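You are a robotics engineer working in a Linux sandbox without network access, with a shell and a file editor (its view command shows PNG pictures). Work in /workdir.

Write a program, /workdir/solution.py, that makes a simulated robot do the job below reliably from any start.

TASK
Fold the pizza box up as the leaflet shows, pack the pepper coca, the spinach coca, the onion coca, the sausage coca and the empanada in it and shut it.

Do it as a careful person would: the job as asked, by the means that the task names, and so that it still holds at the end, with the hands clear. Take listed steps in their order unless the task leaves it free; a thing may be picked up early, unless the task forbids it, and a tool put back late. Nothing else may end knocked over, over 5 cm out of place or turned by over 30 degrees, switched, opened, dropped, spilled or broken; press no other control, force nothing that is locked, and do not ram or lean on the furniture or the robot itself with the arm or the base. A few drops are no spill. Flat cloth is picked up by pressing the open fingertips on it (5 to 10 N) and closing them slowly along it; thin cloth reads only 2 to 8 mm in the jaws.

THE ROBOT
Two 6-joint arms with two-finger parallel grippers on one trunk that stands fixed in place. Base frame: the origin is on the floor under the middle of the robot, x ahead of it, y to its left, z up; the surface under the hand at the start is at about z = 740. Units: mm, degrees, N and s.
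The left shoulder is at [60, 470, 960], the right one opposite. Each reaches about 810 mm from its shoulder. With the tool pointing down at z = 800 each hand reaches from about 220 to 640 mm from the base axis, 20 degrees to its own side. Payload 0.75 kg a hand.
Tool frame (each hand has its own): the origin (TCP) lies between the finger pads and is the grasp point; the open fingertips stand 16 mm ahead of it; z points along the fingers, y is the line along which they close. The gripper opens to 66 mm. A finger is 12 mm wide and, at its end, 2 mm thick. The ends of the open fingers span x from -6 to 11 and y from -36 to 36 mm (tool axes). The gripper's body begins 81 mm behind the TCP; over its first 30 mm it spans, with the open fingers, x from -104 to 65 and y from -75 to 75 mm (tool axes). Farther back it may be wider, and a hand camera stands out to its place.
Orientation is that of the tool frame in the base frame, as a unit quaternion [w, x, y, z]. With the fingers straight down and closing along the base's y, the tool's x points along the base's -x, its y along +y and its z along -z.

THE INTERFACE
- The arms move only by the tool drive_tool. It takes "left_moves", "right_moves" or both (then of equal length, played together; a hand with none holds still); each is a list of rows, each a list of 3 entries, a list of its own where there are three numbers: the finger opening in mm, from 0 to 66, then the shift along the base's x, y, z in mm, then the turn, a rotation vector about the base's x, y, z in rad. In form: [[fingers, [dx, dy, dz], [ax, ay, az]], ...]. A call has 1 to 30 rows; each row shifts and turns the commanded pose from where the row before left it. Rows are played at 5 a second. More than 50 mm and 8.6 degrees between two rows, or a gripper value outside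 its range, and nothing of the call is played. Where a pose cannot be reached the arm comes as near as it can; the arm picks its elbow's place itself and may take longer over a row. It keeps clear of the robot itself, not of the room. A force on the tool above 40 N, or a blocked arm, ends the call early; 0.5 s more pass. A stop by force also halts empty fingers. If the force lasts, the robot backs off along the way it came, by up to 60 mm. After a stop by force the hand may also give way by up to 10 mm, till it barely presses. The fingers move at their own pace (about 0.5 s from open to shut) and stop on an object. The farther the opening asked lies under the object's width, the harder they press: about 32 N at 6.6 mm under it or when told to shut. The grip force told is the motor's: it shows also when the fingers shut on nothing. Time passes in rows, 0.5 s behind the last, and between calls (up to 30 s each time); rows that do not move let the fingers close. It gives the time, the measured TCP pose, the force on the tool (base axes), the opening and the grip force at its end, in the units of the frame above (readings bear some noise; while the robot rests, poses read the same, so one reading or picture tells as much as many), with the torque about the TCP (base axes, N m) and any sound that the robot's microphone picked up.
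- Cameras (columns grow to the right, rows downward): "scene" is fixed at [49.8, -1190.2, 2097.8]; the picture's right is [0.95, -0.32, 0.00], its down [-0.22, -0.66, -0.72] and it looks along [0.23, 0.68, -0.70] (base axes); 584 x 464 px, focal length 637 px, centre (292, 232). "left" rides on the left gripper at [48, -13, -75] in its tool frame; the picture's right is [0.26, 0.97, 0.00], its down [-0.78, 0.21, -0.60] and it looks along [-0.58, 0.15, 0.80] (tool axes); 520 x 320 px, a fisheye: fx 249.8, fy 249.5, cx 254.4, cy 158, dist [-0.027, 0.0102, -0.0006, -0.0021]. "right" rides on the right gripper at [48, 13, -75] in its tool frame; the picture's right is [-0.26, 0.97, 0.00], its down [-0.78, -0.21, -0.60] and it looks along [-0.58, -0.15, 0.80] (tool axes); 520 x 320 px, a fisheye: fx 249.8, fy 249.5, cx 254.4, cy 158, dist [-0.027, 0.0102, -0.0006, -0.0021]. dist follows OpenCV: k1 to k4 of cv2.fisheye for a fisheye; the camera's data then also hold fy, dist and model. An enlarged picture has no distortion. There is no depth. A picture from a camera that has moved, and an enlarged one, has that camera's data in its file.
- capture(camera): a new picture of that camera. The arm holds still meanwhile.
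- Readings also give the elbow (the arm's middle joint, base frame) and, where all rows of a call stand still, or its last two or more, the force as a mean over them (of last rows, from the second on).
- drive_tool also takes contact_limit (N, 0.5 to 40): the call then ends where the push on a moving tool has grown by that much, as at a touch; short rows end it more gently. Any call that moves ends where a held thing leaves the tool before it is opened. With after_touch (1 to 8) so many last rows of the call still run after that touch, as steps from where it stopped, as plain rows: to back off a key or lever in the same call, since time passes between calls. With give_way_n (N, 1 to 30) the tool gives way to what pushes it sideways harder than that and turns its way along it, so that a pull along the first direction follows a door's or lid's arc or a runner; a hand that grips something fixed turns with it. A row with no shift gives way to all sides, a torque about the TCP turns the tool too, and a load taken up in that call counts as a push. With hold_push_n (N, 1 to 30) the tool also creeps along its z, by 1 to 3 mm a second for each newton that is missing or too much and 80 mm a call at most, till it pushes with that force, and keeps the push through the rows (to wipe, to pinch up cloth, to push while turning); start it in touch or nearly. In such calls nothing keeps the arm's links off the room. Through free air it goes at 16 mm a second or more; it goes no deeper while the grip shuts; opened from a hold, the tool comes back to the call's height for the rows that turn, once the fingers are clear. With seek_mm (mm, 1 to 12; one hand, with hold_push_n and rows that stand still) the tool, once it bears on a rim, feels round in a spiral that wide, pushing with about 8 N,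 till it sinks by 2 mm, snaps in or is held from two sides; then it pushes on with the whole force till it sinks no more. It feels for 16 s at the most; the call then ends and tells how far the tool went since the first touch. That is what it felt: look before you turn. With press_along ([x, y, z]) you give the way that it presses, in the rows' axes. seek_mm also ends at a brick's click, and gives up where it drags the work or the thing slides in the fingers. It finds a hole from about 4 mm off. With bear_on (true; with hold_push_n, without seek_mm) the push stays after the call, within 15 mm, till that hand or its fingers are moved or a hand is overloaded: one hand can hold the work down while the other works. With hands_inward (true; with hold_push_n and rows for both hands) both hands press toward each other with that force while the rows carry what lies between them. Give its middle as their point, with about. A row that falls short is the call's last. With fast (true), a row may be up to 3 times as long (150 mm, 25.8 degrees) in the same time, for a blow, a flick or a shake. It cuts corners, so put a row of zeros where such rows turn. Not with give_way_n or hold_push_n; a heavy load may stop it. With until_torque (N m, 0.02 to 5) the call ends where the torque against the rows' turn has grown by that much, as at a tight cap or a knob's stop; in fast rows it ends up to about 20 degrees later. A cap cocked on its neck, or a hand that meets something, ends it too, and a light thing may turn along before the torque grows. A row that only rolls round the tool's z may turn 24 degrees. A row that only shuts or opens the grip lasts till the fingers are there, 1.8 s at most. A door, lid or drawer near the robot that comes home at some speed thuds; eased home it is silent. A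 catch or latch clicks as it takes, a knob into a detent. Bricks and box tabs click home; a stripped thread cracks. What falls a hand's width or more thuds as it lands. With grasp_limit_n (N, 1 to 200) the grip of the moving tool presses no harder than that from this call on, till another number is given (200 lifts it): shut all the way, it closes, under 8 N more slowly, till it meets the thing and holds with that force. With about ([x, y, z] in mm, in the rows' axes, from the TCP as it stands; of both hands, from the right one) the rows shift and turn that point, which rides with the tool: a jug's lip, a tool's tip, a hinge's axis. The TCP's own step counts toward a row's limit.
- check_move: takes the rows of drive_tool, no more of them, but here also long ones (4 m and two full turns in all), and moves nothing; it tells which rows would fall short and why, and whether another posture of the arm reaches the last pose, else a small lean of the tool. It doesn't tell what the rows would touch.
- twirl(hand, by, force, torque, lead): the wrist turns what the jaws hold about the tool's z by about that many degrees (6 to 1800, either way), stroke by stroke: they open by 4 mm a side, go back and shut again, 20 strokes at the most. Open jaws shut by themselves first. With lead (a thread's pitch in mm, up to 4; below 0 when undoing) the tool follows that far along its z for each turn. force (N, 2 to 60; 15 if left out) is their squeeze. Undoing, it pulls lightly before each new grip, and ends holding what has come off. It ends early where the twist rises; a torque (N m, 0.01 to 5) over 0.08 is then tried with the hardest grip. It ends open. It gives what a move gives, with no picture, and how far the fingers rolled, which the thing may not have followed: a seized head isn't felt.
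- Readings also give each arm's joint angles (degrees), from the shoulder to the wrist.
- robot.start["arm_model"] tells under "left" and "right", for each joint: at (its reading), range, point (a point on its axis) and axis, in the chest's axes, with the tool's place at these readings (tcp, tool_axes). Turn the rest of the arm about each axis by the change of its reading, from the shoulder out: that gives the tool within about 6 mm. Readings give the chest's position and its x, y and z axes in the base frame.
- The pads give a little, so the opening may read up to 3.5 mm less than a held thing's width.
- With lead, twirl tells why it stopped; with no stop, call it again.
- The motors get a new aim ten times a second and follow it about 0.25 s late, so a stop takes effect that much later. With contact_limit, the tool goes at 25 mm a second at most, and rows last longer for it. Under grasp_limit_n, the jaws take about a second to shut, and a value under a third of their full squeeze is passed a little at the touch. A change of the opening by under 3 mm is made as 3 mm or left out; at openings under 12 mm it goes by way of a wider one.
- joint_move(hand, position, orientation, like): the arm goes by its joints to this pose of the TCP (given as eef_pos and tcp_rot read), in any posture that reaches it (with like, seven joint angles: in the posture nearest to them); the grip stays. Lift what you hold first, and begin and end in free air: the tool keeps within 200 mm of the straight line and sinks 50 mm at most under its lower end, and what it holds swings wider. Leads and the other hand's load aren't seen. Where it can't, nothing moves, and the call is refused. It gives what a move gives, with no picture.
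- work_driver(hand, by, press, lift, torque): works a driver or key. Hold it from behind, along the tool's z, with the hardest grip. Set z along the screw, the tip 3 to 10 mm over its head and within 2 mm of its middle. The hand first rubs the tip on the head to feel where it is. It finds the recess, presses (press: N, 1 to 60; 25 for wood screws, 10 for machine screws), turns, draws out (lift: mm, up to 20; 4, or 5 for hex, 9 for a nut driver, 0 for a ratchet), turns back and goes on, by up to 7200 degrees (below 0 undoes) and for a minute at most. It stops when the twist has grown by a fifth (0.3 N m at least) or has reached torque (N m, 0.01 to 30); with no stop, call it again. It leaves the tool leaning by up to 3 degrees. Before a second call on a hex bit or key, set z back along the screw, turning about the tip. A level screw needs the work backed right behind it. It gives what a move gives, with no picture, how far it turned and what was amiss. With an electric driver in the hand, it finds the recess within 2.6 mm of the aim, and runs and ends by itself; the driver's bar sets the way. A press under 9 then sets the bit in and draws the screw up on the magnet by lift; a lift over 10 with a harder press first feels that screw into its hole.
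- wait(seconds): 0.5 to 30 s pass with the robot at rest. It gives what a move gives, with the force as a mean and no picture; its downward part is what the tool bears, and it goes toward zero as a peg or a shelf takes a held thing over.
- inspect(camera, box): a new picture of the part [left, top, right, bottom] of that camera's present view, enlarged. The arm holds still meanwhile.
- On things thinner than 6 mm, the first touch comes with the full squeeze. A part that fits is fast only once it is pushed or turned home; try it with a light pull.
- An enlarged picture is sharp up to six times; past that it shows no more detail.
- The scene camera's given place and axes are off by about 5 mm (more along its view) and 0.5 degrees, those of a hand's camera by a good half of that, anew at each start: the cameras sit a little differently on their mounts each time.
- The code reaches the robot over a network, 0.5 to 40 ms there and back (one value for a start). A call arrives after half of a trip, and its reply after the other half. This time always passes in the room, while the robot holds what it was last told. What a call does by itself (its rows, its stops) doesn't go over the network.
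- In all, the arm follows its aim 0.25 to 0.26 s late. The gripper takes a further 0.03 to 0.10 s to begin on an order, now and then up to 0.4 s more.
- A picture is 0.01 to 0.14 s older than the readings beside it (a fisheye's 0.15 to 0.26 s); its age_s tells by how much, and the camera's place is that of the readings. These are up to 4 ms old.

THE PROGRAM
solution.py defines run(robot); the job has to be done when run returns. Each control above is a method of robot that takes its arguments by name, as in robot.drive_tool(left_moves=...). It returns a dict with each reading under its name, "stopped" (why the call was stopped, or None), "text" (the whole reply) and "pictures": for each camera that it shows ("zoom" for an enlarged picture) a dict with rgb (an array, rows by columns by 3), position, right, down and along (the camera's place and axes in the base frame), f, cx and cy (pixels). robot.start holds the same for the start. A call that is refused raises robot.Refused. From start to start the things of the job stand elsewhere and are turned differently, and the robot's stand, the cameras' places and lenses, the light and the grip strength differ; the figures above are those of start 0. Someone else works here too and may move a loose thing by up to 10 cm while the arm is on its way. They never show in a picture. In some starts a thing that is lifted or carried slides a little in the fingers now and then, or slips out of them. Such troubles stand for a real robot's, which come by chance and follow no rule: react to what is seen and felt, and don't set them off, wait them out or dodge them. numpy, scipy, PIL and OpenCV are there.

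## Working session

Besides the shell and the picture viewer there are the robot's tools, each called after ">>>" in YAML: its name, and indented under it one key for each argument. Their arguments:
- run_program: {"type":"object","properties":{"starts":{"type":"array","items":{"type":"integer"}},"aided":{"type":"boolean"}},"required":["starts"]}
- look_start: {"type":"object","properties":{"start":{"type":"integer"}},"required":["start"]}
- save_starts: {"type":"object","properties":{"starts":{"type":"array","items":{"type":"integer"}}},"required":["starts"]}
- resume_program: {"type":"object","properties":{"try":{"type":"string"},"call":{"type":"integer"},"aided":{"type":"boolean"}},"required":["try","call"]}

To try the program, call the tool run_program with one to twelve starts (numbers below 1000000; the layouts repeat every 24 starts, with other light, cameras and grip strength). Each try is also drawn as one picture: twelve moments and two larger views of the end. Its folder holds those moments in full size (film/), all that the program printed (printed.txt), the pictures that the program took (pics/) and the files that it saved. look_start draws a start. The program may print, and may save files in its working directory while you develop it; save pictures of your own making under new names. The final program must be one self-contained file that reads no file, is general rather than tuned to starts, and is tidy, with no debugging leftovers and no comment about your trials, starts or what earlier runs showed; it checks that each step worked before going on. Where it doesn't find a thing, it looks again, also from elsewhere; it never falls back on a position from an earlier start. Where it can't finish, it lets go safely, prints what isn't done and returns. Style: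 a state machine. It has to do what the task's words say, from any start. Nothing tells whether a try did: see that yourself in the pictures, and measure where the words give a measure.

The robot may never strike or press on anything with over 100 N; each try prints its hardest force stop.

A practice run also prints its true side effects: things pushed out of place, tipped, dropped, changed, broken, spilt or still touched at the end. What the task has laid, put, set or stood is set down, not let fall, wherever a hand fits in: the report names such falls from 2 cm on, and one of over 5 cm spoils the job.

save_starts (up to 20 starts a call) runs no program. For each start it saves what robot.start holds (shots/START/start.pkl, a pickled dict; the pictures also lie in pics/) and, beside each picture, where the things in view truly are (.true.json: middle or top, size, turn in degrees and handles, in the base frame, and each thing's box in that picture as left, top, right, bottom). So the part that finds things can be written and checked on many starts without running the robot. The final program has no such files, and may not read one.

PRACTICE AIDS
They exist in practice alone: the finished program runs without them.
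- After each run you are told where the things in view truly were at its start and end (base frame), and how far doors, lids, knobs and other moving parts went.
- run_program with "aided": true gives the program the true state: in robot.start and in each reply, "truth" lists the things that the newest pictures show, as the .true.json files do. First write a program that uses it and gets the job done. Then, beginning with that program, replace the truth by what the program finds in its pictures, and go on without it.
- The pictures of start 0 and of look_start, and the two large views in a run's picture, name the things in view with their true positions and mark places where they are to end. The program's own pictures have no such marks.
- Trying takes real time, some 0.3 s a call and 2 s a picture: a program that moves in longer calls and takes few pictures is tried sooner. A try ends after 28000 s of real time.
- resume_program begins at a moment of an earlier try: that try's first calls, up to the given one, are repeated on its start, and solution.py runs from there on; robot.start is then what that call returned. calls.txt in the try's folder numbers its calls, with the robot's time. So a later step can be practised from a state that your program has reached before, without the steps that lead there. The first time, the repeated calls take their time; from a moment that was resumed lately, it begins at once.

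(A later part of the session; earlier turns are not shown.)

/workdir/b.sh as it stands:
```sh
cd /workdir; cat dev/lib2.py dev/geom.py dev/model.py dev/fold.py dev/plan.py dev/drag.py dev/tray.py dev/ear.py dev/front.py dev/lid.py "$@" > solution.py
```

```bash
cd /workdir; cat dev/lib2.py
```

```text
import numpy as np, cv2
from scipy.spatial.transform import Rotation as Rot
from scipy import ndimage as ndi
np.set_printoptions(precision=1, suppress=True, linewidth=200)
def rv(v): return cv2.Rodrigues(np.asarray(v,float))[0]
def logR(R): return Rot.from_matrix(R).as_rotvec()
def unit(v): v=np.asarray(v,float); return v/(np.linalg.norm(v)+1e-12)
def rad(a): return np.radians(a)
X,Y,Z=np.eye(3); DOWN=np.diag([-1.,1,-1])
def frame(z,y):
    z=unit(z); y=np.asarray(y,float); y=unit(y-z*(y@z)); return np.c_[np.cross(y,z),y,z]
def lean(d,a): return unit(d)*np.sin(rad(a))-Z*np.cos(rad(a))
SH={'left':np.array([60,470,960.]),'right':np.array([60,-470,960.])}
def other(h): return 'left' if h=='right' else 'right'
def outward(h,P): d=np.array(P)-SH[h]; d[2]=0; return unit(d)
def natural(h,P,a):
    d=outward(h,P); return frame(lean(d,a),np.cross(Z,d))
def tipto(P,R,y=0.,x=2.5): return np.asarray(P,float)-R@np.array([x,y,16.])
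FRIC=rad(np.array([.1,.68,.3,.2,.28,.2])); STIFF=np.degrees(np.array([.9,5,4,.2,1.3,.18]))*1000
def diff(a,b): return np.r_[a[0]-b[0],logR(a[1]@b[1].T)]
def plus(a,d): return a[0]+d[:3],rv(d[3:])@a[1]
def mul(a,b): return a[0]+a[1]@b[0],a[1]@b[1]
def inv(a): return -a[1].T@a[0],a[1].T
class Kin:
    def __init__(s,m,chest=(0,0,960.)):
        k=[0,1,3,4,5,6]
        s.at=np.array(m['at'])[k]; s.rng=np.array(m['range'])[k]; s.pt=np.array(m['point'])[k]+chest
        s.ax=np.array([unit(m['axis'][i]) for i in k]); s.p0=np.array(m['tcp'])+chest
        u,_,vt=np.linalg.svd(np.array(m['tool_axes']).T); s.R0=u@vt
        s.sh=np.array([60,470*np.sign(s.pt[0][1]),960.]); s.sign=np.ones(6); J=s.fk(np.zeros(6))[2][3:]; s.sign=np.sign(J[1]+J[2])
    def fk(s,q):
        R=np.eye(3); t=np.zeros(3); P=[];A=[]
        for i in range(6):
            P.append(R@s.pt[i]+t); A.append(R@s.ax[i])
            Ri=rv(s.ax[i]*rad(q[i]-s.at[i]))
            t=t+R@(s.pt[i]-Ri@s.pt[i]); R=R@Ri
        p=R@s.p0+t; A=np.array(A)
        return p,R@s.R0,np.r_[np.cross(A,p-np.array(P)).T,A.T]
    def solve(s,p,R,q0=None):
        "joint angles for a pose, and how far the wrist is beyond reach"
        w=p-199.7*R[:,2]-s.sh; r=np.hypot(w[0],w[1]); c=(r*r+w[2]**2-305.86**2-9e4)/(600*305.86); d=np.arccos(np.clip(c,-1,1))
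        yaw=np.arctan2(w[1],w[0]); up=np.arctan2(r,w[2])-np.arctan2(300*np.sin(d),305.86+300*np.cos(d))
        M=(rv(Z*yaw)@rv(Y*(up+d))).T@R; a,b,e=np.arctan2(M[1,2],M[0,2]),np.arccos(np.clip(M[2,2],-1,1)),np.arctan2(M[2,1],-M[2,0])
        q=np.degrees([yaw,up-.1961,d+.1961,a,b,e])*s.sign
        if q0 is not None:
            Q=np.array([q,q*[1,1,1,1,-1,1]+[0,0,0,180,0,180]]); Q=q0+(Q-q0+180)%360-180; q=Q[abs(Q-q0).sum(1).argmin()]
        return q,max(0,np.hypot(r,w[2])-605.8)
    def ik(s,p,R,q0,it=0):
        q,e=s.solve(p,R,np.array(q0,float)); return q,e+np.maximum(np.maximum(s.rng[:,0]-q,q-s.rng[:,1]),0).sum()*4,s.fk(q)[2]
    def shift(s,pose,q,dq): return mul(pose,mul(inv(s.fk(q)[:2]),s.fk(q+dq)[:2]))
# ---- cameras
def cam_pose(p):
    u,_,vt=np.linalg.svd(np.c_[p['right'],p['down'],p['along']]); return np.array(p['position'],float),u@vt
def project(p,X):
    if p.get('model')=='fisheye':
        r=np.hypot(X[...,0],X[...,1])+1e-9; t=np.arctan2(r,X[...,2]); k=p['dist']; t2=t*t
        s=t*(1+t2*(k[0]+t2*(k[1]+t2*(k[2]+t2*k[3]))))/r
        return np.stack([p['f']*X[...,0]*s+p['cx'],p['fy']*X[...,1]*s+p['cy']],-1)-0.5
    z=np.maximum(X[...,2],1e-3)
    return np.stack([p['f']*X[...,0]/z+p['cx'],p['f']*X[...,1]/z+p['cy']],-1)-0.5
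def rays(p,px):
    px=np.asarray(px,float)+0.5; x=(px[...,0]-p['cx'])/p['f']; y=(px[...,1]-p['cy'])/p.get('fy',p['f'])
    if p.get('model')=='fisheye':
        d=np.hypot(x,y)+1e-9; t=d.copy(); k=p['dist']
        for _ in range(8): t2=t*t; t=d/(1+t2*(k[0]+t2*(k[1]+t2*(k[2]+t2*k[3]))))
        return np.stack([x/d*np.sin(t),y/d*np.sin(t),np.cos(t)],-1)
    v=np.stack([x,y,np.ones_like(x)],-1); return v/np.linalg.norm(v,axis=-1,keepdims=True)
def sample(im,px): return ndi.map_coordinates(im,[px[...,1],px[...,0]],order=1,mode='nearest')
HALF=[(0,-199.8),(38.5,-199.8),(38.5,-202.4),(71.5,-202.4),(71.5,-199.8),(95,-199.8),(98,-149.2),(98,-142.7),(104.5,-142.7),(104.5,-146.8),(141,-146.8),(150.9,-127),(150.9,-88.2),(152.7,-88.2),(152.7,88.2),(150.9,88.2),(150.9,127),(141,146.8),(104.5,146.8),(104.5,142.7),(97,142.7),(97,149),(108,152),(116,159),(124,169),(132,182),(139,196),(139,292.5),(97,308),(97,315.6),(92,315.6),(80,357.6),(0,357.6)]
def outline(): h=np.array(HALF,float); return np.r_[h,h[-2:0:-1]*[-1,1]]
def sdf(poly,res=0.5,ext=(-260,260,-320,480)):
    W=int((ext[1]-ext[0])/res); H=int((ext[3]-ext[2])/res); m=np.zeros((H*2,W*2),np.uint8)
    cv2.fillPoly(m,[np.round(((poly-[ext[0],ext[2]])/res*2-.5)*16).astype(np.int32)],255,shift=4)
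    d=(cv2.distanceTransform(255-m,cv2.DIST_L2,5)-cv2.distanceTransform(m,cv2.DIST_L2,5))*res/2+res/4
    d=cv2.resize(d,(W,H),interpolation=cv2.INTER_AREA); gy,gx=np.gradient(cv2.GaussianBlur(d,(0,0),1),res)
    return lambda P:[sample(a,(P[:,:2]-[ext[0],ext[2]])/res-.5) for a in (d,gx,gy)]
def card_edges(rgb):
    im=cv2.GaussianBlur(rgb.astype(np.float32),(0,0),0.8)+4; B=im[...,2]; red=np.log(im[...,0]/B)
    gx=cv2.Sobel(B,cv2.CV_32F,1,0)/8; gy=cv2.Sobel(B,cv2.CV_32F,0,1)/8; m=np.hypot(gx,gy)
    ys,xs=np.nonzero((m>4)&(m>0.07*B)); P=np.c_[xs,ys].astype(float); n=-np.c_[gx[ys,xs],gy[ys,xs]]/m[ys,xs,None]
    at=lambda a,t: sample(a,P+n*t)
    a,b,c=at(m,-1),at(m,0),at(m,1); ok=(b>=a)&(b>c); P,n,a,b,c=P[ok],n[ok],a[ok],b[ok],c[ok]
    P+=n*(0.5*(a-c)/(a-2*b+c))[:,None]
    ok=(at(red,6)-at(red,-3)>0.35)&(at(B,-3)>1.5*at(B,5))&(at(red,-3)<0.35)&(at(B,-3)>45)
    return P[ok],n[ok]
def finger_lines(w):
    "points on the fingertips' silhouettes, a step along each line, and a point inside the finger"
    A=np.array([7.7,w/2,16]); B=np.array([-2.6,w/2,16]); P=[];T=[]
    for a,b,n in ((A+Y,A+Y+np.array([.2,.46,-1])*18,8),(A,B,6),(B,B+np.array([-.32,.09,-1])*25,8)):
        for t in np.linspace(.2,.85,n): P.append(a+(b-a)*t); T.append(unit(b-a))
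    P=np.array(P); T=np.array(T); I=np.tile([2.5,w/2+2,6],(len(P),1)); m=[1,-1,1]
    return np.r_[P,P*m],np.r_[T,T*m],np.r_[I,I*m]
class Est:
    "joint offsets (deg) and camera mount (mm, deg) of each arm, and the box's place (mm, deg)"
    def __init__(s):
        s.x=np.zeros(27); s.P=np.diag(np.array(([1.2,1,1,2.5,2,1.5]+[3]*3+[.3]*3)*2+[300,300,90.])**2); s.f=sdf(outline())
    def o(s,h): return 0 if h=='left' else 12
    def box(s,x=None): x=s.x if x is None else x; return np.array([x[24],x[25],740.]),rv(Z*rad(x[26]))
    def loosen(s,mm,deg): s.P[24:,24:]+=np.diag([mm,mm,deg])**2
    def setbox(s,b,mm,deg): s.x[24:]=b; s.P[24:]=0; s.P[:,24:]=0; s.loosen(mm,deg)
    def mount(s,a,p,x):
        m=mul(inv(a.read()),cam_pose(p)); d=x[s.o(a.h)+6:][:6]; return plus(m,np.r_[d[:3],rad(d[3:])])
    def cam(s,a,p,x=None):
        x=s.x if x is None else x
        return mul(inv(s.box(x)),mul(a.kin.shift(a.read(),a.q(),x[s.o(a.h):][:6]),s.mount(a,p,x)))
    def jac(s,f,idx):
        c=f(s.x); G=np.zeros((6,len(s.x)))
        for i in idx: x=s.x.copy(); x[i]+=.05; G[:,i]=diff(f(x),c)/.05
        return c,G
    def update(s,G,N,d,H):
        "d, H: the posterior mean of a pose offset and the measurement's information"
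        S=G@s.P@G.T+N; K=s.P@G.T@np.linalg.inv(S); s.x=s.x+K@d
        s.P=s.P-K@(S-np.linalg.inv(np.linalg.inv(S)+H))@K.T
    def fingers(s,a,p):
        o=s.o(a.h); c0,G=s.jac(lambda x:s.mount(a,p,x),range(o+6,o+12)); N=np.diag([.25]*3+[.001]*3)**2; L=np.linalg.inv(G@s.P@G.T+N)
        P,T,I=finger_lines(a.g.r[a.h+'_width']); im=cv2.GaussianBlur(p['rgb'].astype(np.float32).max(2),(0,0),.7); d=np.zeros(6)
        def at(d):
            c=plus(c0,d); px=project(p,(P-c[0])@c[1]); t=project(p,(P+T-c[0])@c[1])-px; n=np.c_[t[:,1],-t[:,0]]; n/=np.linalg.norm(n,axis=1)[:,None]
            return px,n*np.sign(((px-project(p,(I-c[0])@c[1]))*n).sum(1))[:,None]
        if s.P[o+6,o+6]>2:
            best=-1e9; sh=np.stack(np.meshgrid(np.arange(-26,27),np.arange(-26,27)),-1).reshape(-1,1,2); lg=np.log(im+10)
            for dr in (-7.5,-5,-2.5,0,2.5,5,7.5):
                e=np.r_[c0[1][:,2]*dr,0,0,0]; px,n=at(e); sc=np.clip(sample(lg,px+sh+n*1.5)-sample(lg,px+sh-n*1.5),-.5,.6).sum(1)
                if sc.max()>best: best=sc.max(); k=sh[sc.argmax(),0]; d=e-np.r_[c0[1][:,:2]@k*(105-dr)/p['f'],0,0,0]
        for r in (4,3,2,2):
            px,n=at(d); ts=np.arange(-r-1,r+1.1,.5); prof=sample(im,px[:,None]+n[:,None]*ts[:,None]); gr=prof[:,2:]-prof[:,:-2]
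            k=gr[:,1:-1].argmax(1)+1; i=np.arange(len(px)); u,v,w=gr[i,k-1],gr[i,k],gr[i,k+1]; e=ts[k+1]+np.clip(.25*(u-w)/np.minimum(u-2*v+w,-1e-6),-.5,.5)
            J=np.stack([((at(d+h)[0]-px)*n).sum(1)/h.sum() for h in np.diag([.1]*3+[.001]*3)],1); W=(v>10)/(1+(e/(r/3))**2)**2/.6**2
            H=J.T@(J*W[:,None]); d=d+np.linalg.solve(H+L,J.T@(W*e)-L@d)
        good=((v>10)&(abs(e)<1)).sum()
        if good>24: s.update(G,N,d,H)
        return good
    def blank(s,a,p,keep=None):
        o=s.o(a.h); c0,G=s.jac(lambda x:s.cam(a,p,x),[*range(o,o+12),24,25,26]); N=np.diag([.5]*3+[.002]*3)**2; L=np.linalg.inv(G@s.P@G.T+N)
        P,n=card_edges(p['rgb']); r1=rays(p,P); r2=rays(p,P+n); d=np.zeros(6)
        for sc in (20,12,8,5,3,2,1.5,1,1):
            for _ in range(3):
                c,R=plus(c0,d); w=r1@R.T; wz=np.minimum(w[:,2],-1e-3); t=(3-c[2])/wz; Q=c+w*t[:,None]
                w2=r2@R.T; M=(c+w2*((3-c[2])/np.minimum(w2[:,2],-1e-3))[:,None]-Q)[:,:2]
                e,gx,gy=s.f(Q); g=np.c_[gx,gy]; dot=(M*g).sum(1); g3=np.c_[g,-(g*w[:,:2]).sum(1)/wz]
                J=np.c_[g3,np.cross(w*t[:,None],g3)]; sig=np.maximum(abs(dot),t/p['f']); ok=(dot>0.3*np.linalg.norm(M,axis=1))&(wz<-0.15)
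                if keep: ok&=keep(Q)
                r=e/sig; W=ok/(1+(r/sc)**2)**2/sig**2/(5*max(1,sc)); H=J.T@(J*W[:,None]); d-=np.linalg.solve(H+L,J.T@(W*e)+L@d)
        inl=(ok&(abs(r)<1.5)).sum()
        if inl>100: s.update(G,N,d,H)
        return inl,len(P),d
# ---- motion
class Arm:
    frozen=None
    def __init__(s,g,h,model):
        s.g=g; s.h=h; s.kin=Kin(model); s.cmd=s.read(); s.des=s.read(); s.lag=np.zeros(6); s.bias=np.zeros(6); s.force=np.zeros(3)
        w=g.r[h+'_width']; s.w=66. if w>60 else (0. if w<2 else w)
    def read(s):
        r=s.g.r; q=r[s.h+'_tcp_rot']; return np.array(r[s.h+'_eef_pos'],float), Rot.from_quat([q[1],q[2],q[3],q[0]]).as_matrix()
    def dq(s): return s.g.e.x[s.g.e.o(s.h):][:6]
    def pose(s): return s.kin.shift(s.read(),s.q(),s.dq())
    def q(s): return np.array(s.g.r[s.h+'_joint angles'])[[0,1,3,4,5,6]]
    def F(s): return np.array(s.g.r[s.h+'_contact_force'])
    def plan(s,way,step,turn):
        "way: tuples (p,R,w,force) of the true tool pose; returns list of (row,state)"
        dq=s.dq(); q,_,J=s.kin.ik(*s.des,s.q()); des=s.kin.shift(s.des,q,dq); q=q+dq
        cmd=s.cmd; lag=s.lag.copy(); w=s.w; F=s.force; out=[]
        for wp in way:
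            wp=list(wp)+[None]*(4-len(wp))
            tgt=(des[0] if wp[0] is None else np.array(wp[0],float), des[1] if wp[1] is None else wp[1]); w=w if wp[2] is None else wp[2]
            F1=F if wp[3] is None else np.array(wp[3],float)
            d=diff(tgt,des); n=max(1,int(np.ceil(max(np.linalg.norm(d[:3])/step,np.degrees(np.linalg.norm(d[3:]))/turn,np.linalg.norm(F1-F)/5)-1e-6)))
            for i in range(1,n+1):
                x=plus(des,d*i/n); q1,_,J=s.kin.ik(*x,q,8); Fi=F+(F1-F)*i/n
                lag=np.clip(lag+(q1-q)/0.06,-1,1) if s.frozen is None else s.frozen; q=q1; x=s.kin.shift(x,q,-dq)
                tau=J.T@np.r_[Fi,np.cross(x[1][:,2]*16,Fi)]
                c=plus(x,s.bias+J@(FRIC*lag+tau/STIFF)); dd=diff(c,cmd)
                m=int(np.ceil(max(np.linalg.norm(dd[:3])/49,np.degrees(np.linalg.norm(dd[3:]))/8.5,1e-6)))
                for k in range(m):
                    cmd=plus(cmd,dd/m); out.append(([float(w),(dd[:3]/m).tolist(),(dd[3:]/m).tolist()],(cmd,x,lag,w,Fi)))
            des=tgt; F=F1
        return out
    def push(s):
        J=s.kin.fk(s.q())[2]; return s.F()+np.linalg.solve(J.T,STIFF*FRIC*s.lag)[:3]
    def freeze(s,p0,p1):
        "fix the friction feed-forward for a move in contact"
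        q0=s.kin.ik(*p0[:2],s.q())[0]; s.frozen=np.clip((s.kin.ik(*p1[:2],q0)[0]-q0)/1.,-1,1)*.85
    def route(s,p,R,w=None,over=0):
        "waypoints to a pose that turn the joints the way their ranges allow"
        p0,R0=s.aim(); q0=s.kin.solve(p0,R0,s.q())[0]; q1=s.kin.solve(p,R)[0]; n=int(abs(q1-q0).max()/20)+1; z=max(p0[2],p[2],over); way=[(np.r_[p0[:2],z],None,w)] if z>p0[2]+3 else []
        return way+[(np.r_[(p0+(p-p0)*k/n)[:2],z],s.kin.fk(q0+(q1-q0)*k/n)[1],w) for k in range(1,n+1)]+[(p,R,w)]
    def aim(s): return s.kin.shift(s.des,s.q(),s.dq())
    def miss(s): r=s.read(); return s.des[0]-r[0]+(s.des[1]-r[1])[:,2]*16
    def needed(s,n=3,gain=.8,cap=14):
        "the push that would make up for what the fingertip lags behind its aim (n=2: level only)"
        J=s.kin.fk(s.q())[2]; J=J[:3]+np.cross(J[3:].T,s.read()[1][:,2]*16).T; C=(J/STIFF)@J.T; F=s.force.copy()
        F[:n]+=gain*np.linalg.solve(C[:n,:n]+.15*np.eye(n),s.miss()[:n]); F[:n]*=min(1,cap/max(np.linalg.norm(F[:n]),1e-6)); return F
    def learn(s):
        m=s.read(); J=s.kin.fk(s.q())[2]
        s.bias=diff(s.cmd,m)-J@(FRIC*s.lag); s.des=m
        if np.linalg.norm(s.bias[3:])>rad(6): print('resync',s.h,s.bias[:3],np.degrees(s.bias[3:])); s.bias=np.zeros(6); s.cmd=plus(m,J@(FRIC*s.lag))
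LOG=[]; PICS=[]; MARKS={}; RESUME=None
def done():
    import pickle; pickle.dump((LOG,PICS),open('log.pkl','wb')); pickle.dump(MARKS,open('marks.pkl','wb')); print(' '*1600)
class Abort(Exception): pass
HOME=np.array([392,15,178.])
def run(robot):
    try: main(Rig(robot),robot)
    except Abort: pass
    finally: done()
class Rig:
    strict=True; mute=()
    def __init__(s,robot):
        s.robot=robot; s.r=robot.start; s.T={}; s.n=0; s.note(s.r); s.e=Est()
        s.m={}; s.skip=None
        if s.r.get('time',0)>0.5:
            import pickle; MARKS.update(pickle.load(open(f'/workdir/runs/{RESUME[0]}/marks.pkl','rb'))); k=MARKS[RESUME[1]]; s.skip=RESUME[1]
            s.model,s.scene,s.n,s.e.x,s.e.P,s.m,s.r=k['g']; s.T={**k['T'],**s.T}; s.box()
        else: s.model=s.r['arm_model']; s.scene=s.r['pictures']['scene']
        s.a={h:Arm(s,h,s.model[h]) for h in SH}; s.L=s.a['left']; s.R=s.a['right']
        if s.skip:
            for h in SH: s.a[h].__dict__.update(k[h])
    def stages(s,*L):
        import copy
        for name,f in L:
            if s.skip:
                if s.skip==name: s.skip=None
                continue
            f(); s.ang('== '+name)
            MARKS[name]=copy.deepcopy({'g':(s.model,s.scene,s.n,s.e.x,s.e.P,s.m,{k:v for k,v in s.r.items() if k!='pictures'}),'T':s.T,**{h:{k:v for k,v in s.a[h].__dict__.items() if k not in('g','kin')} for h in SH}})
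    def note(s,r):
        if 'left_eef_pos' in r: s.r=r
        for t in r.get('truth',[]) or []: s.T[t['name'].replace('pizza box ','')]=t
        s.fresh={t['name'].replace('pizza box ','') for t in r.get('truth',[]) or []}
        return r
    def go(s,left=None,right=None,step=30,turn=6,free=False,late=False,**kw):
        pl={h:s.a[h].plan(w,step,turn) for h,w in (('left',left),('right',right)) if w}
        for h,v in pl.items():
            if late: v.append(([v[-1][0][0],[0,0,0],[0,0,0]],v[-1][1])); ws=[s.a[h].w]+[x[0][0] for x in v]; v[:]=[([float(w),*x[0][1:]],x[1][:3]+(w,x[1][4])) for x,w in zip(v,ws)]
        n=max(map(len,pl.values()))
        for h,v in pl.items(): v+=[([v[-1][0][0],[0,0,0],[0,0,0]],v[-1][1])]*(n-len(v))
        i=0; again=0
        while i<n:
            r=s.note(s.robot.drive_tool(**{h+'_moves':[x[0] for x in v[i:i+30]] for h,v in pl.items()},**kw)); s.n+=1
            bad=False
            snd=[l for l in r['text'].split('\n') if 'sound' in l or 'click' in l or 'heard' in l]
            if snd: print('SOUND',s.n,snd)
            if r['stopped'] and 'held thing left' in r['stopped'] and again<3:
                again+=1; i+=int(r['stopped'].split('row ')[1].split()[0])-1; m=1
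                for h,v in pl.items(): dd=diff(v[i][1][0],s.a[h].read()); m=max(m,int(np.ceil(max(np.linalg.norm(dd[:3])/49,np.degrees(np.linalg.norm(dd[3:]))/8.5))))
                for h,v in pl.items(): dd=diff(v[i][1][0],s.a[h].read())/m; v[i:i+1]=[([v[i][0][0],dd[:3].tolist(),dd[3:].tolist()],v[i][1])]*m
                n+=m-1; print('(left tool)'); continue
            for h,v in pl.items():
                a=s.a[h]; a.cmd,a.des,a.lag,a.w,a.force=v[i:i+30][-1][1]
                short=[r[k] for k in r if k.startswith(h+' hand out')]
                if short: print('!! short',s.n,h,short[0][-60:]); d=diff(a.cmd,a.des); a.des=a.read(); a.cmd=plus(a.des,d)
                if r['stopped']: a.cmd=a.read(); a.des=plus(a.cmd,-a.bias); a.lag=np.zeros(6); a.force=np.zeros(3); a.frozen=None; bad=True; print('!!',s.n,h,r['stopped'][11:70])
            LOG.append(({k:v for k,v in r.items() if k not in('pictures',)},{h:(s.a[h].cmd,s.a[h].des,s.a[h].lag,s.a[h].force) for h in SH}))
            if bad and s.strict: raise Abort()
            if bad: return False
            i+=30
        s.err={h:diff(s.a[h].read(),s.a[h].des) for h in pl}
        if free:
            for h in pl: s.a[h].learn()
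        return True
    def fly(s,h,p,R,w=None,over=0): return s.mv(h,*s.a[h].route(p,R,w,over),free=True,step=45,turn=8)
    def mv(s,h,*way,**kw): return s.go(**{h:list(way)},**kw)
    def ang(s,tag=''):
        short=lambda n:''.join(w[0] for w in n.split()).upper()
        b=s.T['pizza box']
        print(s.n,tag,'box',*map(int,b['centre']),int(b['yaw']),b['tilt'] or '',' '.join(f"{short(n)}={t['now']:.0f}" for n,t in s.T.items() if 'now' in t and abs(t['now'])>1.4 and n in s.fresh and not any(k in n for k in s.mute)))
    def cap(s,cam):
        s.n+=1; p=s.note(s.robot.capture(camera=cam))['pictures'][cam]; PICS.append((cam,p,{k:v for k,v in s.r.items() if k not in('pictures','truth')},dict(s.T),s.e.x.copy())); return p
    def look(s,h,keep=None,say=False):
        p=s.cap(h); a=s.a[h]; k=s.e.fingers(a,p) if a.w>30 else 0; n,m,d=s.e.blank(a,p,keep); s.box()
        if say: print(s.n,'look',h,k,n,m,d[:3],np.degrees(d[3:]))
    def zoom(s,p,size=300):
        c=s.scene; X=np.array(p)-c['position']; z=X@c['along']; x=c['f']*(X@c['right'])/z+c['cx']; y=c['f']*(X@c['down'])/z+c['cy']; r=c['f']*size/z/2
        s.n+=1
        return s.note(s.robot.inspect(camera='scene',box=[int(max(0,x-r)),int(max(0,y-r*.8)),int(min(584,x+r)),int(min(464,y+r*.8))]))['pictures']['zoom']
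    def truebox(s):
        b=s.T['pizza box']; s.e.setbox([*b['centre'][:2],b['yaw']],.5,.3); s.box()
    def box(s): s.C,s.B=s.e.box(); s.U,s.V=s.B[:,0],s.B[:,1]
    def W(s,u,v,z): return s.C+s.B@np.array([u,v,z],float)
    def tip(s,h,side=0):
        p,R=s.a[h].pose(); return s.B.T@(p+R@[2.5,side*s.r[h+'_width']/2,16]-s.C)
    def st(s,h,side=0,tag=''): s.ang(f"{tag} tip{s.tip(h,side)} F{s.B.T@s.a[h].F()}")
    def st2(s,h,tag=''): s.ang(f"{tag} {s.tip(h,1)}{s.tip(h,-1)} w{s.r[h+'_width']:.1f} F{s.B.T@s.a[h].F()}")
PARK={'left':np.array([300,380,960.]),'right':np.array([300,-380,960.])}
def calibrate(g,hands=SH,say=False):
    g.truebox(); g.go(left=[(PARK['left'],DOWN)],right=[(PARK['right'],DOWN)],free=True,step=45)
    for h in hands:
        sg=1 if h=='left' else -1; C=min((g.W(u,v,0) for u in(-40,0,40) for v in range(-100,260,20)),key=lambda P:abs(np.hypot(*(P-SH[h])[:2])-470)+abs(P[0]-380)/3)
        for d,a,roll in (((-20,50,120),0,0),((30,20,110),15,-50),((0,0,90),15,50)):
            P=C+np.array(d)*[1,sg,1]; R=natural(h,P,a)@rv(Z*rad(roll)*sg)
            g.fly(h,P,R,66); g.mv(h,(None,),free=True); g.look(h,say=say)
        g.fly(h,PARK[h],DOWN)
        if say: print(g.e.x[g.e.o(h):][:12],g.e.x[24:])
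def settle(g,h,p,R,w=None,n=2,step=10):
    for _ in range(n): g.mv(h,(p,R,w),step=step,free=True)
def press(g,h,P,R,y=0,force=10,w=None,hover=60):
    T=tipto(P,R,y)
    g.mv(h,(T+Z*hover,R,w),(T+Z*25,),free=True); g.mv(h,(T+Z*6,),step=8,free=True)
    g.mv(h,(T-Z*1,),(None,None,None,-Z*force),step=4)
def release(g,h,up=80):
    a=g.a[h]; g.mv(h,(None,None,None,[0,0,0]),(a.aim()[0]+Z*up,),free=True)
def chisel(d,a,D405):
    R=frame(lean(d,a),d)
    if R[:,0]@D405>0: R=frame(lean(d,a),-np.asarray(d))
    return R,-np.sign(R[2,1])
```

```bash
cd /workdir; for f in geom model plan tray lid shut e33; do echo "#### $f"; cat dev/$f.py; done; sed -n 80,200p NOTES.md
```

```text
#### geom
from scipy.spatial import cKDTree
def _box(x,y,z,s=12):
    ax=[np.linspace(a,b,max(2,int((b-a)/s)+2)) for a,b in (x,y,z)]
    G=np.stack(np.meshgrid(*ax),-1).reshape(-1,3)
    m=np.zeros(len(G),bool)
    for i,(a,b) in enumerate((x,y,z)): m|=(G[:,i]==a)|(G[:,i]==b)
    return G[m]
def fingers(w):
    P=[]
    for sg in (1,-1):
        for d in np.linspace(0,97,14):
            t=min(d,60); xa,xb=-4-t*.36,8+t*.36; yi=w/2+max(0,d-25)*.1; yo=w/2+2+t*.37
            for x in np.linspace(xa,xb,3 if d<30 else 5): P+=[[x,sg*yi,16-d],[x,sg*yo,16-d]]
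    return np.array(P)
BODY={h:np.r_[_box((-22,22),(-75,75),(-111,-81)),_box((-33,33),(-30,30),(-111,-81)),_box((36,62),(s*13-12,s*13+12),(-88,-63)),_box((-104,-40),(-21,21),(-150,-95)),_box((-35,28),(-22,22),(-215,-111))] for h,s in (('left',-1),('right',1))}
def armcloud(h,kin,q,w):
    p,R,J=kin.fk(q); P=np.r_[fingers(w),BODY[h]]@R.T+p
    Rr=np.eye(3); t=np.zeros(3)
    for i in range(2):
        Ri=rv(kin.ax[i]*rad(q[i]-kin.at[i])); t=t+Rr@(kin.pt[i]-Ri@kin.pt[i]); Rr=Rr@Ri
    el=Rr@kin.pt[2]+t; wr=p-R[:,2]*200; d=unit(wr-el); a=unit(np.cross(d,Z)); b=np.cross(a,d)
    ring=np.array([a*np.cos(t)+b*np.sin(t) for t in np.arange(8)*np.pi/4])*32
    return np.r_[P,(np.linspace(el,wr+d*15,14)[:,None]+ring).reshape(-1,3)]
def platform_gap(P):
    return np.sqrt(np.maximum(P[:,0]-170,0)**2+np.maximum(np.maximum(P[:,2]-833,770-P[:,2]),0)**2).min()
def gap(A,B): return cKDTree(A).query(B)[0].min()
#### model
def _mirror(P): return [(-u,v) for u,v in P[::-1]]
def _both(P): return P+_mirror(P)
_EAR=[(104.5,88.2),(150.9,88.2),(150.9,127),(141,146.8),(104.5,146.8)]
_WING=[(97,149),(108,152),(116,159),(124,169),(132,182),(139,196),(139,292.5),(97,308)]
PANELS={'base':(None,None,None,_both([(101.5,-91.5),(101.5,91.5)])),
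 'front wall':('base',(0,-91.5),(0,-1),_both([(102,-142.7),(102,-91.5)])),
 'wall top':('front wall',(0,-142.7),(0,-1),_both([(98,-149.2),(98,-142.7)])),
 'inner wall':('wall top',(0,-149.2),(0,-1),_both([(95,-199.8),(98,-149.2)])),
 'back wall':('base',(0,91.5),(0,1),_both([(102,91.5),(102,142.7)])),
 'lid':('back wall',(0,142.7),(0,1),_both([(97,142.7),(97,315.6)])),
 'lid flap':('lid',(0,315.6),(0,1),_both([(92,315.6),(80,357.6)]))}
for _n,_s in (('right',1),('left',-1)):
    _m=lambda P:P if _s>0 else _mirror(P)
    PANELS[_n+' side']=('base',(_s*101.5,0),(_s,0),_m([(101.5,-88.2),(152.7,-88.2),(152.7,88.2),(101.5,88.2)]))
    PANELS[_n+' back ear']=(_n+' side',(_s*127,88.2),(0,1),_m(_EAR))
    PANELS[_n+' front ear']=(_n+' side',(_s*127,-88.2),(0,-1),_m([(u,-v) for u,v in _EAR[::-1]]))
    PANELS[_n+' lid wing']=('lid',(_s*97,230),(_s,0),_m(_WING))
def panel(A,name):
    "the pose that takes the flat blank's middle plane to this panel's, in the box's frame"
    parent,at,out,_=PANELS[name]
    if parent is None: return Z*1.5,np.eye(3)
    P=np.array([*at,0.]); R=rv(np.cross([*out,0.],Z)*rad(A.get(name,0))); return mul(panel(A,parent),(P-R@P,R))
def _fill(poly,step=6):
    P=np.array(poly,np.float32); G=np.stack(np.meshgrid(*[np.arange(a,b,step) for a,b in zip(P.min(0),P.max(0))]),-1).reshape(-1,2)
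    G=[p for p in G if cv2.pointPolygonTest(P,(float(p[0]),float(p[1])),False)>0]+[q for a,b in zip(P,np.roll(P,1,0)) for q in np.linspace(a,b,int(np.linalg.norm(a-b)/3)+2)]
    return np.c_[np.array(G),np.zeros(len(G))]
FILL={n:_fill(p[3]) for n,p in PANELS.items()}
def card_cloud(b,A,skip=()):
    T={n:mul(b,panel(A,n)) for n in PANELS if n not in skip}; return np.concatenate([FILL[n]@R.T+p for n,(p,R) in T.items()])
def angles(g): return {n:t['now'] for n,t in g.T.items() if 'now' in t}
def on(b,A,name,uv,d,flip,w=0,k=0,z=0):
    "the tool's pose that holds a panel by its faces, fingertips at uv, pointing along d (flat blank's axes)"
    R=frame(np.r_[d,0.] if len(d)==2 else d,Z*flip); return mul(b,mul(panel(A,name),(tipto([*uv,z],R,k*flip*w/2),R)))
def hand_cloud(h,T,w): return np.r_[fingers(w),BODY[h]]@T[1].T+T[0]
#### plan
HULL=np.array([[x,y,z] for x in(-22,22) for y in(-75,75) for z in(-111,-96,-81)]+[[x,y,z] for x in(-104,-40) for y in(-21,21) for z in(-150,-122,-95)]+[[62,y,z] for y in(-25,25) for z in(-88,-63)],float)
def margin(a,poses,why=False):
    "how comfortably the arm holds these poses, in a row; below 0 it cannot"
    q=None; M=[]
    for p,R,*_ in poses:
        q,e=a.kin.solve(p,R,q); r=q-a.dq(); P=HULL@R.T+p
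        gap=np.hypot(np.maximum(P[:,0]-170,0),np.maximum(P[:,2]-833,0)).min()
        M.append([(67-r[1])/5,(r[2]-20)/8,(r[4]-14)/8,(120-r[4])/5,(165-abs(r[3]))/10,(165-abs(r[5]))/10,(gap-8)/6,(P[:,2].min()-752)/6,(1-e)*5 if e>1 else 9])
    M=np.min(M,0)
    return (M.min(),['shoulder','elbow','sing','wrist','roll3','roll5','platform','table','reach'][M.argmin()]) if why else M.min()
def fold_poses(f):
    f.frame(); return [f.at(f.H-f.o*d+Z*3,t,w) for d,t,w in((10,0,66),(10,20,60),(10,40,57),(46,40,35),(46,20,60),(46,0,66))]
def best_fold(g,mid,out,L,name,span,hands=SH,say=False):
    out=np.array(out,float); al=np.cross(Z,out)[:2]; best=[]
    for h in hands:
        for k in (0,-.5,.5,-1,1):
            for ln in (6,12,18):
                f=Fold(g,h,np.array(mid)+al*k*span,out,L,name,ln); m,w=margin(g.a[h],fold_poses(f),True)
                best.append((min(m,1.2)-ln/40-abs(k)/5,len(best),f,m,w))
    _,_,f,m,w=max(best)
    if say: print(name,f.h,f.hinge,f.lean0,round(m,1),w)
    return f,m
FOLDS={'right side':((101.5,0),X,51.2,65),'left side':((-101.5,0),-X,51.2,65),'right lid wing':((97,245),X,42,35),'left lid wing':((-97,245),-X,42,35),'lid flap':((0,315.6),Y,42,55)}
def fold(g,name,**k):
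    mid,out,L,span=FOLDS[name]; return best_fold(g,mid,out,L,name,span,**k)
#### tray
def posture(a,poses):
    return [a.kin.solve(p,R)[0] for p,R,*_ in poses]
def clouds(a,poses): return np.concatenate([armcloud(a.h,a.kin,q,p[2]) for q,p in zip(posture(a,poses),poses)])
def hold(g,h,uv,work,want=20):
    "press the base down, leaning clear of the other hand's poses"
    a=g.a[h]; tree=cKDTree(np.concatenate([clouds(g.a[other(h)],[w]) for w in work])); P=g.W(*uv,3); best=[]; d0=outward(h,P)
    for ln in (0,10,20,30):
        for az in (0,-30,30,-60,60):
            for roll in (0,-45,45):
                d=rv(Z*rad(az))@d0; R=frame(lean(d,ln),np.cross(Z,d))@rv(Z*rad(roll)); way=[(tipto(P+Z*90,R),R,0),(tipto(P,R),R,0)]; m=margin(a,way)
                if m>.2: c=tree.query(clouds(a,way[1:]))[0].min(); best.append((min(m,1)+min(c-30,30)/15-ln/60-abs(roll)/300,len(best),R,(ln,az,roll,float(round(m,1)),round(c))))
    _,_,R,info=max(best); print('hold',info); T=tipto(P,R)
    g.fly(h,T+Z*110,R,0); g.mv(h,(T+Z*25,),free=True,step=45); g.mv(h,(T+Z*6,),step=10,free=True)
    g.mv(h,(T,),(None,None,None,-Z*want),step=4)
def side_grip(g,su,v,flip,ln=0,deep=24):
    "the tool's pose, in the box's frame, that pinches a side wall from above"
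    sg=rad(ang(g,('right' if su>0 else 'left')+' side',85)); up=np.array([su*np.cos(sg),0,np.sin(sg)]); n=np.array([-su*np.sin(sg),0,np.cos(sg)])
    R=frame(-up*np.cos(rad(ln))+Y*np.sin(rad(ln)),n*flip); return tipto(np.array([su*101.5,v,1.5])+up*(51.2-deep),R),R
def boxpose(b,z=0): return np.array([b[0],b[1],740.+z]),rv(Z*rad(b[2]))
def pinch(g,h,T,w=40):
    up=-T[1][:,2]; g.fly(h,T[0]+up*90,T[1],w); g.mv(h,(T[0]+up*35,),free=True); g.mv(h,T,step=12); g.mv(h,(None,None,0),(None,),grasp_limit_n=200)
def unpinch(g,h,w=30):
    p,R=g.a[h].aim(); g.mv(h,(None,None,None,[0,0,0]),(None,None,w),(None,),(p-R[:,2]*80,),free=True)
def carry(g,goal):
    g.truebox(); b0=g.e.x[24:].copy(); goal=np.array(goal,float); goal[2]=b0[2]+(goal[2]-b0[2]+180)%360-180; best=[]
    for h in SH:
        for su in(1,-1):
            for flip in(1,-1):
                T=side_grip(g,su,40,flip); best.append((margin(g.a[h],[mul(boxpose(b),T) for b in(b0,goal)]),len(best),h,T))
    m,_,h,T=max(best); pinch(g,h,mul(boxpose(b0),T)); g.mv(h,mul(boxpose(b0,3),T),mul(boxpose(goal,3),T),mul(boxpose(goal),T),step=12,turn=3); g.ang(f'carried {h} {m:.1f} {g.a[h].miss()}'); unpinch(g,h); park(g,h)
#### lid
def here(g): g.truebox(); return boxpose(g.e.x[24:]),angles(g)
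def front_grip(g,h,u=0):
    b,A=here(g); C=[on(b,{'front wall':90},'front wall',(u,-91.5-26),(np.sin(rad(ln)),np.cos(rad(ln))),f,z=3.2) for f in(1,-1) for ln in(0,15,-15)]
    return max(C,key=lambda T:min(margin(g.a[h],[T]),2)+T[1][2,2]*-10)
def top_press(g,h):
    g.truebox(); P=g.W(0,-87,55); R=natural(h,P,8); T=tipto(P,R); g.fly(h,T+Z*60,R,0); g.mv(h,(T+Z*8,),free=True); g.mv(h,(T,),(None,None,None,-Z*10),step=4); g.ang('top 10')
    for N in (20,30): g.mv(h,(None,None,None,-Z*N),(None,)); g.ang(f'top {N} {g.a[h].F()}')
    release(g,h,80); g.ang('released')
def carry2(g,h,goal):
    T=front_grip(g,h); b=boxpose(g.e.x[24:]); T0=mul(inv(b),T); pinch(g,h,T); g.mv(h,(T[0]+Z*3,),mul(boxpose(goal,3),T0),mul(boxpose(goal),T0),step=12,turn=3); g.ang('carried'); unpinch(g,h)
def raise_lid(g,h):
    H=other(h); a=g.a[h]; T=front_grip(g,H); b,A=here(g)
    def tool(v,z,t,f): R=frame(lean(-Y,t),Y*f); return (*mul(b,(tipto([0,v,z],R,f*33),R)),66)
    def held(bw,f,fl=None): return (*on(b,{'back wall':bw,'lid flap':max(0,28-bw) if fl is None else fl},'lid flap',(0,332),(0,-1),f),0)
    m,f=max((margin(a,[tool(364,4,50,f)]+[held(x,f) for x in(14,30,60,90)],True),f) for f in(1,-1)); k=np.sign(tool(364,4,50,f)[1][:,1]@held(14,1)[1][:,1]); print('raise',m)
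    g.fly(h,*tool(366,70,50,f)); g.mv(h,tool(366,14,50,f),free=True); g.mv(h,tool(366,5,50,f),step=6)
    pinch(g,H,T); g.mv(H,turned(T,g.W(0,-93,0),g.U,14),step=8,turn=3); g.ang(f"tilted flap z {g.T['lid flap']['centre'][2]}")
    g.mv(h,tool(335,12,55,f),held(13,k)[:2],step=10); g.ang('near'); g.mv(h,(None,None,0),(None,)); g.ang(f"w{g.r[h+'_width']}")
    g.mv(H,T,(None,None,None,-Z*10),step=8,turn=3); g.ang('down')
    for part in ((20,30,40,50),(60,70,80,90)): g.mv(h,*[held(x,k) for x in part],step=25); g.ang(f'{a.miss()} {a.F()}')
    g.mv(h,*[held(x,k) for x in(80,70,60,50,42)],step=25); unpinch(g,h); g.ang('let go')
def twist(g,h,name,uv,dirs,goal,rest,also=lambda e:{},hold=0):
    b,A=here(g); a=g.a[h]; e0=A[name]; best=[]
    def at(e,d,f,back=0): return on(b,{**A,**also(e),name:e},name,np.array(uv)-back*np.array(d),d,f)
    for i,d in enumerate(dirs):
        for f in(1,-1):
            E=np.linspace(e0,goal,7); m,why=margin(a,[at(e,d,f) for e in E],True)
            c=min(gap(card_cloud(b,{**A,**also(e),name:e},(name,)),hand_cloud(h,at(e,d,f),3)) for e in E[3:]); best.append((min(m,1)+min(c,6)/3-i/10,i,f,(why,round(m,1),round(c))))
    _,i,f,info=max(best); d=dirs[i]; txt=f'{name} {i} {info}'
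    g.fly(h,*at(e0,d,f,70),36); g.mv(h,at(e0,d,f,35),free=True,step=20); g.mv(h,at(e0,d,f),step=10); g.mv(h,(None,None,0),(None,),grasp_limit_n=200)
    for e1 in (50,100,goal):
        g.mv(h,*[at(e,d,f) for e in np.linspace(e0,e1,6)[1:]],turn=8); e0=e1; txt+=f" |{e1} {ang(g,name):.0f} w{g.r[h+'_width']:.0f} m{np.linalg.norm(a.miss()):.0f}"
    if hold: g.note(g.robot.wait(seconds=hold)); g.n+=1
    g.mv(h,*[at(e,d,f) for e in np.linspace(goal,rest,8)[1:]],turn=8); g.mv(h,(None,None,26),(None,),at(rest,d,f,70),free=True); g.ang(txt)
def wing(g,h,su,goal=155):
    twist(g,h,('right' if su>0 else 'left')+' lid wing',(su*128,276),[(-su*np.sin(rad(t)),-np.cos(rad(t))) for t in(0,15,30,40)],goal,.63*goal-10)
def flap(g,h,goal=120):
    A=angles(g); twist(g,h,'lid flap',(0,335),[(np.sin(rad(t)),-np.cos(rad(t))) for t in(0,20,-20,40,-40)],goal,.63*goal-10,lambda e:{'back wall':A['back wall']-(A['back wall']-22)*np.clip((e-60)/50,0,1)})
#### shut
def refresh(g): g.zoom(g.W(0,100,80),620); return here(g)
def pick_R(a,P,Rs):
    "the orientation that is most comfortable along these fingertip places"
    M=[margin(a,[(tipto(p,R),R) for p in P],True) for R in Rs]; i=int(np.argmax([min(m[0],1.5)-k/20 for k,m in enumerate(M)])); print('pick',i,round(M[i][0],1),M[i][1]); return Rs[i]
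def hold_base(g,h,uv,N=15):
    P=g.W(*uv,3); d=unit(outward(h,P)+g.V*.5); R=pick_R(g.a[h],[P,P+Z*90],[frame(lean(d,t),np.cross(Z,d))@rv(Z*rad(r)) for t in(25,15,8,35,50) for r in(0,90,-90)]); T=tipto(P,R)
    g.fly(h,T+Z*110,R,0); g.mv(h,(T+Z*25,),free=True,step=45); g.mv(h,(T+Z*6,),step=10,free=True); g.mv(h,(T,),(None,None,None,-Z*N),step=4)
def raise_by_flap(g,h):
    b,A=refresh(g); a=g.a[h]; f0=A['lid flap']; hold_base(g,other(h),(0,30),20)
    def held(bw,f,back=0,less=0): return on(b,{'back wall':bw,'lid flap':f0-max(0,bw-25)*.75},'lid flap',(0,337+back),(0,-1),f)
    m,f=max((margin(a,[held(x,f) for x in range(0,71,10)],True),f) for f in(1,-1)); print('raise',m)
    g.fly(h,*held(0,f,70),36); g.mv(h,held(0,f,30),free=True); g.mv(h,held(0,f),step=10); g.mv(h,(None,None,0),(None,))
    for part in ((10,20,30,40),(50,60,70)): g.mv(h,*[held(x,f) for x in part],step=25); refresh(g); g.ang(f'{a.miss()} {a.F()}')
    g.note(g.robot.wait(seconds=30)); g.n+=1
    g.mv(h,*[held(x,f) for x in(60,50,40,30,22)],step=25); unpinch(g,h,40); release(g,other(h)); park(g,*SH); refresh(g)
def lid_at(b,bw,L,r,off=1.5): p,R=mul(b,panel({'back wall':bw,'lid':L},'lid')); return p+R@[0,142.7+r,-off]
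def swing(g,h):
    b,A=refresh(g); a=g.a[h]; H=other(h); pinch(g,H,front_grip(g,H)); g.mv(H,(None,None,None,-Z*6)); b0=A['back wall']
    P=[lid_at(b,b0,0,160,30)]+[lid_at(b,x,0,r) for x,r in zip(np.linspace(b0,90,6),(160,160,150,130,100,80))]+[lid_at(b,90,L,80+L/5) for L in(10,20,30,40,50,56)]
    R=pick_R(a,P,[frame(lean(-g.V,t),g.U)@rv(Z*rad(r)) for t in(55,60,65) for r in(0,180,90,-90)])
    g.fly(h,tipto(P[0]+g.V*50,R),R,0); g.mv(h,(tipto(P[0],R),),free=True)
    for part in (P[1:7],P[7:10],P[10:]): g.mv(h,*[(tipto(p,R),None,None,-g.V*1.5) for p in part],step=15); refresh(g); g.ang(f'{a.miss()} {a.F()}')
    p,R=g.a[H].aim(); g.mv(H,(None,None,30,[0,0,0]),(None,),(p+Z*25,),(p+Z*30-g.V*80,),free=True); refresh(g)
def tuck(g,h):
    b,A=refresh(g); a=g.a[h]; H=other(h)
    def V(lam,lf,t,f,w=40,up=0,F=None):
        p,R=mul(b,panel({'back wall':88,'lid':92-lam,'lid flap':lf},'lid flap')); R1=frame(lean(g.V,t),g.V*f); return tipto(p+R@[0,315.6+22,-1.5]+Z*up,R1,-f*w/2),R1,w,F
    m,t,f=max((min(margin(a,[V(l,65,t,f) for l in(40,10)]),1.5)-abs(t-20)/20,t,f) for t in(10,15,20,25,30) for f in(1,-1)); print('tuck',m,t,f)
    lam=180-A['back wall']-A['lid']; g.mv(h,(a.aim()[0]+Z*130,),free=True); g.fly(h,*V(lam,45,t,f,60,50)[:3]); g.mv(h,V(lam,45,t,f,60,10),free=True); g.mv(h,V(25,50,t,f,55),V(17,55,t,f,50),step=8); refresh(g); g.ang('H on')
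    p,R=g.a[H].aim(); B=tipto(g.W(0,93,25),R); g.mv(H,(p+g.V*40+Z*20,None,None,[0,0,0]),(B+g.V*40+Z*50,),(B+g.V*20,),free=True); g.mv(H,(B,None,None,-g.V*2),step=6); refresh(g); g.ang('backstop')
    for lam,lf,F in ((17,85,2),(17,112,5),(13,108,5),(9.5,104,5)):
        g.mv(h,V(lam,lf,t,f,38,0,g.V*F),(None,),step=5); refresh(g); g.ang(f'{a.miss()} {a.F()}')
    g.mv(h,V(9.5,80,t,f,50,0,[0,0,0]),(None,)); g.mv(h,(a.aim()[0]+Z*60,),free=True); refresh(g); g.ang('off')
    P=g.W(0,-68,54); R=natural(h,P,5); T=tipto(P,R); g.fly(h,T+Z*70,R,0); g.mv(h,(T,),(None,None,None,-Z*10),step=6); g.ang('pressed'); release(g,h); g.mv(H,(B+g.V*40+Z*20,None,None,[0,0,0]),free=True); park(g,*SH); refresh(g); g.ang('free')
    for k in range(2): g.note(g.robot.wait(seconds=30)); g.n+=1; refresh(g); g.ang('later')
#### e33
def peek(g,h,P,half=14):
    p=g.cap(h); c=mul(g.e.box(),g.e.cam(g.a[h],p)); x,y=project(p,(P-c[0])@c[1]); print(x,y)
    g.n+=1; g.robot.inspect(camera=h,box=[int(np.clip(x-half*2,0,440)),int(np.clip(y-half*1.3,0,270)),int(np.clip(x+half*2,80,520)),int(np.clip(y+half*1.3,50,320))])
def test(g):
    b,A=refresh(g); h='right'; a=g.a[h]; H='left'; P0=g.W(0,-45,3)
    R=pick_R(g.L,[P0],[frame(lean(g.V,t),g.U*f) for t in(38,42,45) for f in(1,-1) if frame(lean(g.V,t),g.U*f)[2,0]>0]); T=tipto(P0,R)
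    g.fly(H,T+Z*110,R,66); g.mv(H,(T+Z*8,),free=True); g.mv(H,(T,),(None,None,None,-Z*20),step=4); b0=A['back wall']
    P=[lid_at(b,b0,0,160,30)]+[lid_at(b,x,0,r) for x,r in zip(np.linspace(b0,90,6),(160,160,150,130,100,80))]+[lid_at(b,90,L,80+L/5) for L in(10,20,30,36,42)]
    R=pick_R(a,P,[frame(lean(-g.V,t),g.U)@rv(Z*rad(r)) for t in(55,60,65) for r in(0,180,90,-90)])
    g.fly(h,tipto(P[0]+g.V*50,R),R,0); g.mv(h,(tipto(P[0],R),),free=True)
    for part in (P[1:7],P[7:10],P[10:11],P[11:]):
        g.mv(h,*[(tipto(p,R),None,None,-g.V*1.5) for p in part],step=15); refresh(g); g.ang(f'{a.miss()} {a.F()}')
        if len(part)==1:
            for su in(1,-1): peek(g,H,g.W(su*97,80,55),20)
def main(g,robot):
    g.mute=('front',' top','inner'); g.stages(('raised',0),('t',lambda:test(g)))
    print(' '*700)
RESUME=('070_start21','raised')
```

```bash
cd /workdir; sed -i 's/P0=g.W(0,-45,3)/P0=g.W(0,8,3)/; s/for t in(38,42,45) for f/for t in(30,34,38) for f/' dev/e33.py; sh b.sh dev/shut.py dev/e33.py; cat p.sh; ls runs | tail -3
```

```text
R=$(ls -d /workdir/runs/* | tail -${2:-1}); for r in $R; do grep -v '^ *$' $r/printed.txt | sed 's/  */ /g;s/\[ /[/g' | cut -c1-170 | tail -${1:-60}; done
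070_start21
071_start21
072_start21
```

>>> resume_program:
  try: "070_start21"
  call: 648
  aided: true

```text
start 21: the program ran to its end; ended at 1237 s after 22 calls; force stops 0; side effects: coca box is still touched; coca box lid is still touched; coca box flap is still touched; picture: runs/073_start21/film.png
truly, at the start (base frame, mm): pizza box middle [376.0, 18.0, 741.0], turned 171.0 degrees; pepper coca middle [400.0, 286.0, 760.0], turned -65.0 degrees; pizza box inside top [376.0, 17.0, 743.0], turned 171.0 degrees; spinach coca middle [473.0, 328.0, 760.0], turned -66.0 degrees; onion coca middle [547.0, 371.0, 760.0], turned -56.0 degrees; sausage coca middle [445.0, -457.0, 760.0], turned 99.0 degrees; empanada middle [361.0, -470.0, 760.0], turned 102.0 degrees; pizza box back wall middle [359.0, -98.0, 741.0], turned to -0.0 degrees (shut 90.0, open 0.0); pizza box lid middle [342.0, -208.0, 741.0], turned to 0.0 degrees (shut 90.0, open 0.0); pizza box right back ear middle [233.0, -78.0, 741.0], turned to 0.0 degrees (shut 90.0, open 0.0); pizza box right lid wing middle [226.0, -194.0, 741.0], turned to 0.0 degrees (shut 90.0, open 0.0); pizza box right front ear middle [268.0, 153.0, 741.0], turned to -0.0 degrees (shut 90.0, open 0.0); pizza box left back ear middle [485.0, -116.0, 741.0], turned to 0.0 degrees (shut 90.0, open 0.0); pizza box left lid wing middle [458.0, -229.0, 741.0], turned to 0.0 degrees (shut 90.0, open 0.0); pizza box front wall middle [394.0, 134.0, 741.0], turned to -0.0 degrees (shut 90.0, open 0.0); pizza box wall top middle [398.0, 163.0, 741.0], turned to -0.0 degrees (shut 90.0, open 0.0)
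truly, at the end (base frame, mm): pizza box middle [373.0, 73.0, 741.0], turned -179.0 degrees; pizza box inside top [373.0, 71.0, 743.0], turned -179.0 degrees; sausage coca middle [445.0, -457.0, 760.0], turned 99.0 degrees; empanada middle [361.0, -470.0, 760.0], turned 102.0 degrees; pizza box lid middle [374.0, 40.0, 857.0], turned to 41.4 degrees (shut 90.0, open 0.0); pizza box inner wall middle [371.0, 158.0, 768.0], turned to 96.1 degrees (shut 90.0, open 0.0); pizza box back wall middle [376.0, -18.0, 767.0], turned to 90.8 degrees (shut 90.0, open 0.0); pizza box left lid wing middle [468.0, 59.0, 846.0], turned to 98.5 degrees (shut 90.0, open 0.0); pizza box right side middle [273.0, 70.0, 767.0], turned to 91.5 degrees (shut 90.0, open 0.0); pizza box left side middle [475.0, 75.0, 767.0], turned to 89.6 degrees (shut 90.0, open 0.0); pizza box right lid wing middle [279.0, 55.0, 846.0], turned to 96.3 degrees (shut 90.0, open 0.0); pizza box lid flap middle [372.0, 119.0, 917.0], turned to 58.1 degrees (shut 90.0, open 0.0); pizza box right back ear middle [303.0, -13.0, 766.0], turned to 98.4 degrees (shut 90.0, open 0.0); pizza box left back ear middle [449.0, -10.0, 767.0], turned to 97.3 degrees (shut 90.0, open 0.0); pizza box leaflet middle [704.0, -175.0, 873.0], turned -96.0 degrees
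truly, parts that move: pizza box back wall turns from 90 (shut) to 0 (open) degrees: -0 at the start, -0 to 90.8 on the way, 90.8 at the end; pizza box lid turns from 90 (shut) to 0 (open) degrees: 0 at the start, 0 to 41.4 on the way, 41.4 at the end; pizza box right back ear turns from 90 (shut) to 0 (open) degrees: 0 at the start, 0 to 98.5 on the way, 98.4 at the end; pizza box right lid wing turns from 90 (shut) to 0 (open) degrees: 0 at the start, 0 to 96.3 on the way, 96.3 at the end; pizza box right front ear turns from 90 (shut) to 0 (open) degrees: -0 at the start, -0 to -0 on the way, -0 at the end; pizza box left back ear turns from 90 (shut) to 0 (open) degrees: 0 at the start, 0 to 97.3 on the way, 97.3 at the end; pizza box left lid wing turns from 90 (shut) to 0 (open) degrees: 0 at the start, 0 to 98.5 on the way, 98.5 at the end; pizza box front wall turns from 90 (shut) to 0 (open) degrees: -0 at the start, -0 to 89.5 on the way, 89.5 at the end
ox 373 73 741 -179  BW=91 L=41 RLW=96 LLW=98 RS=92 LS=90
496.7358159385657 28.069716755696533
75.99194430724299 -99.38682007505588
670 == t box 373 73 741 -179  BW=91 L=41 RLW=96 LLW=98 RS=92 LS=90
```

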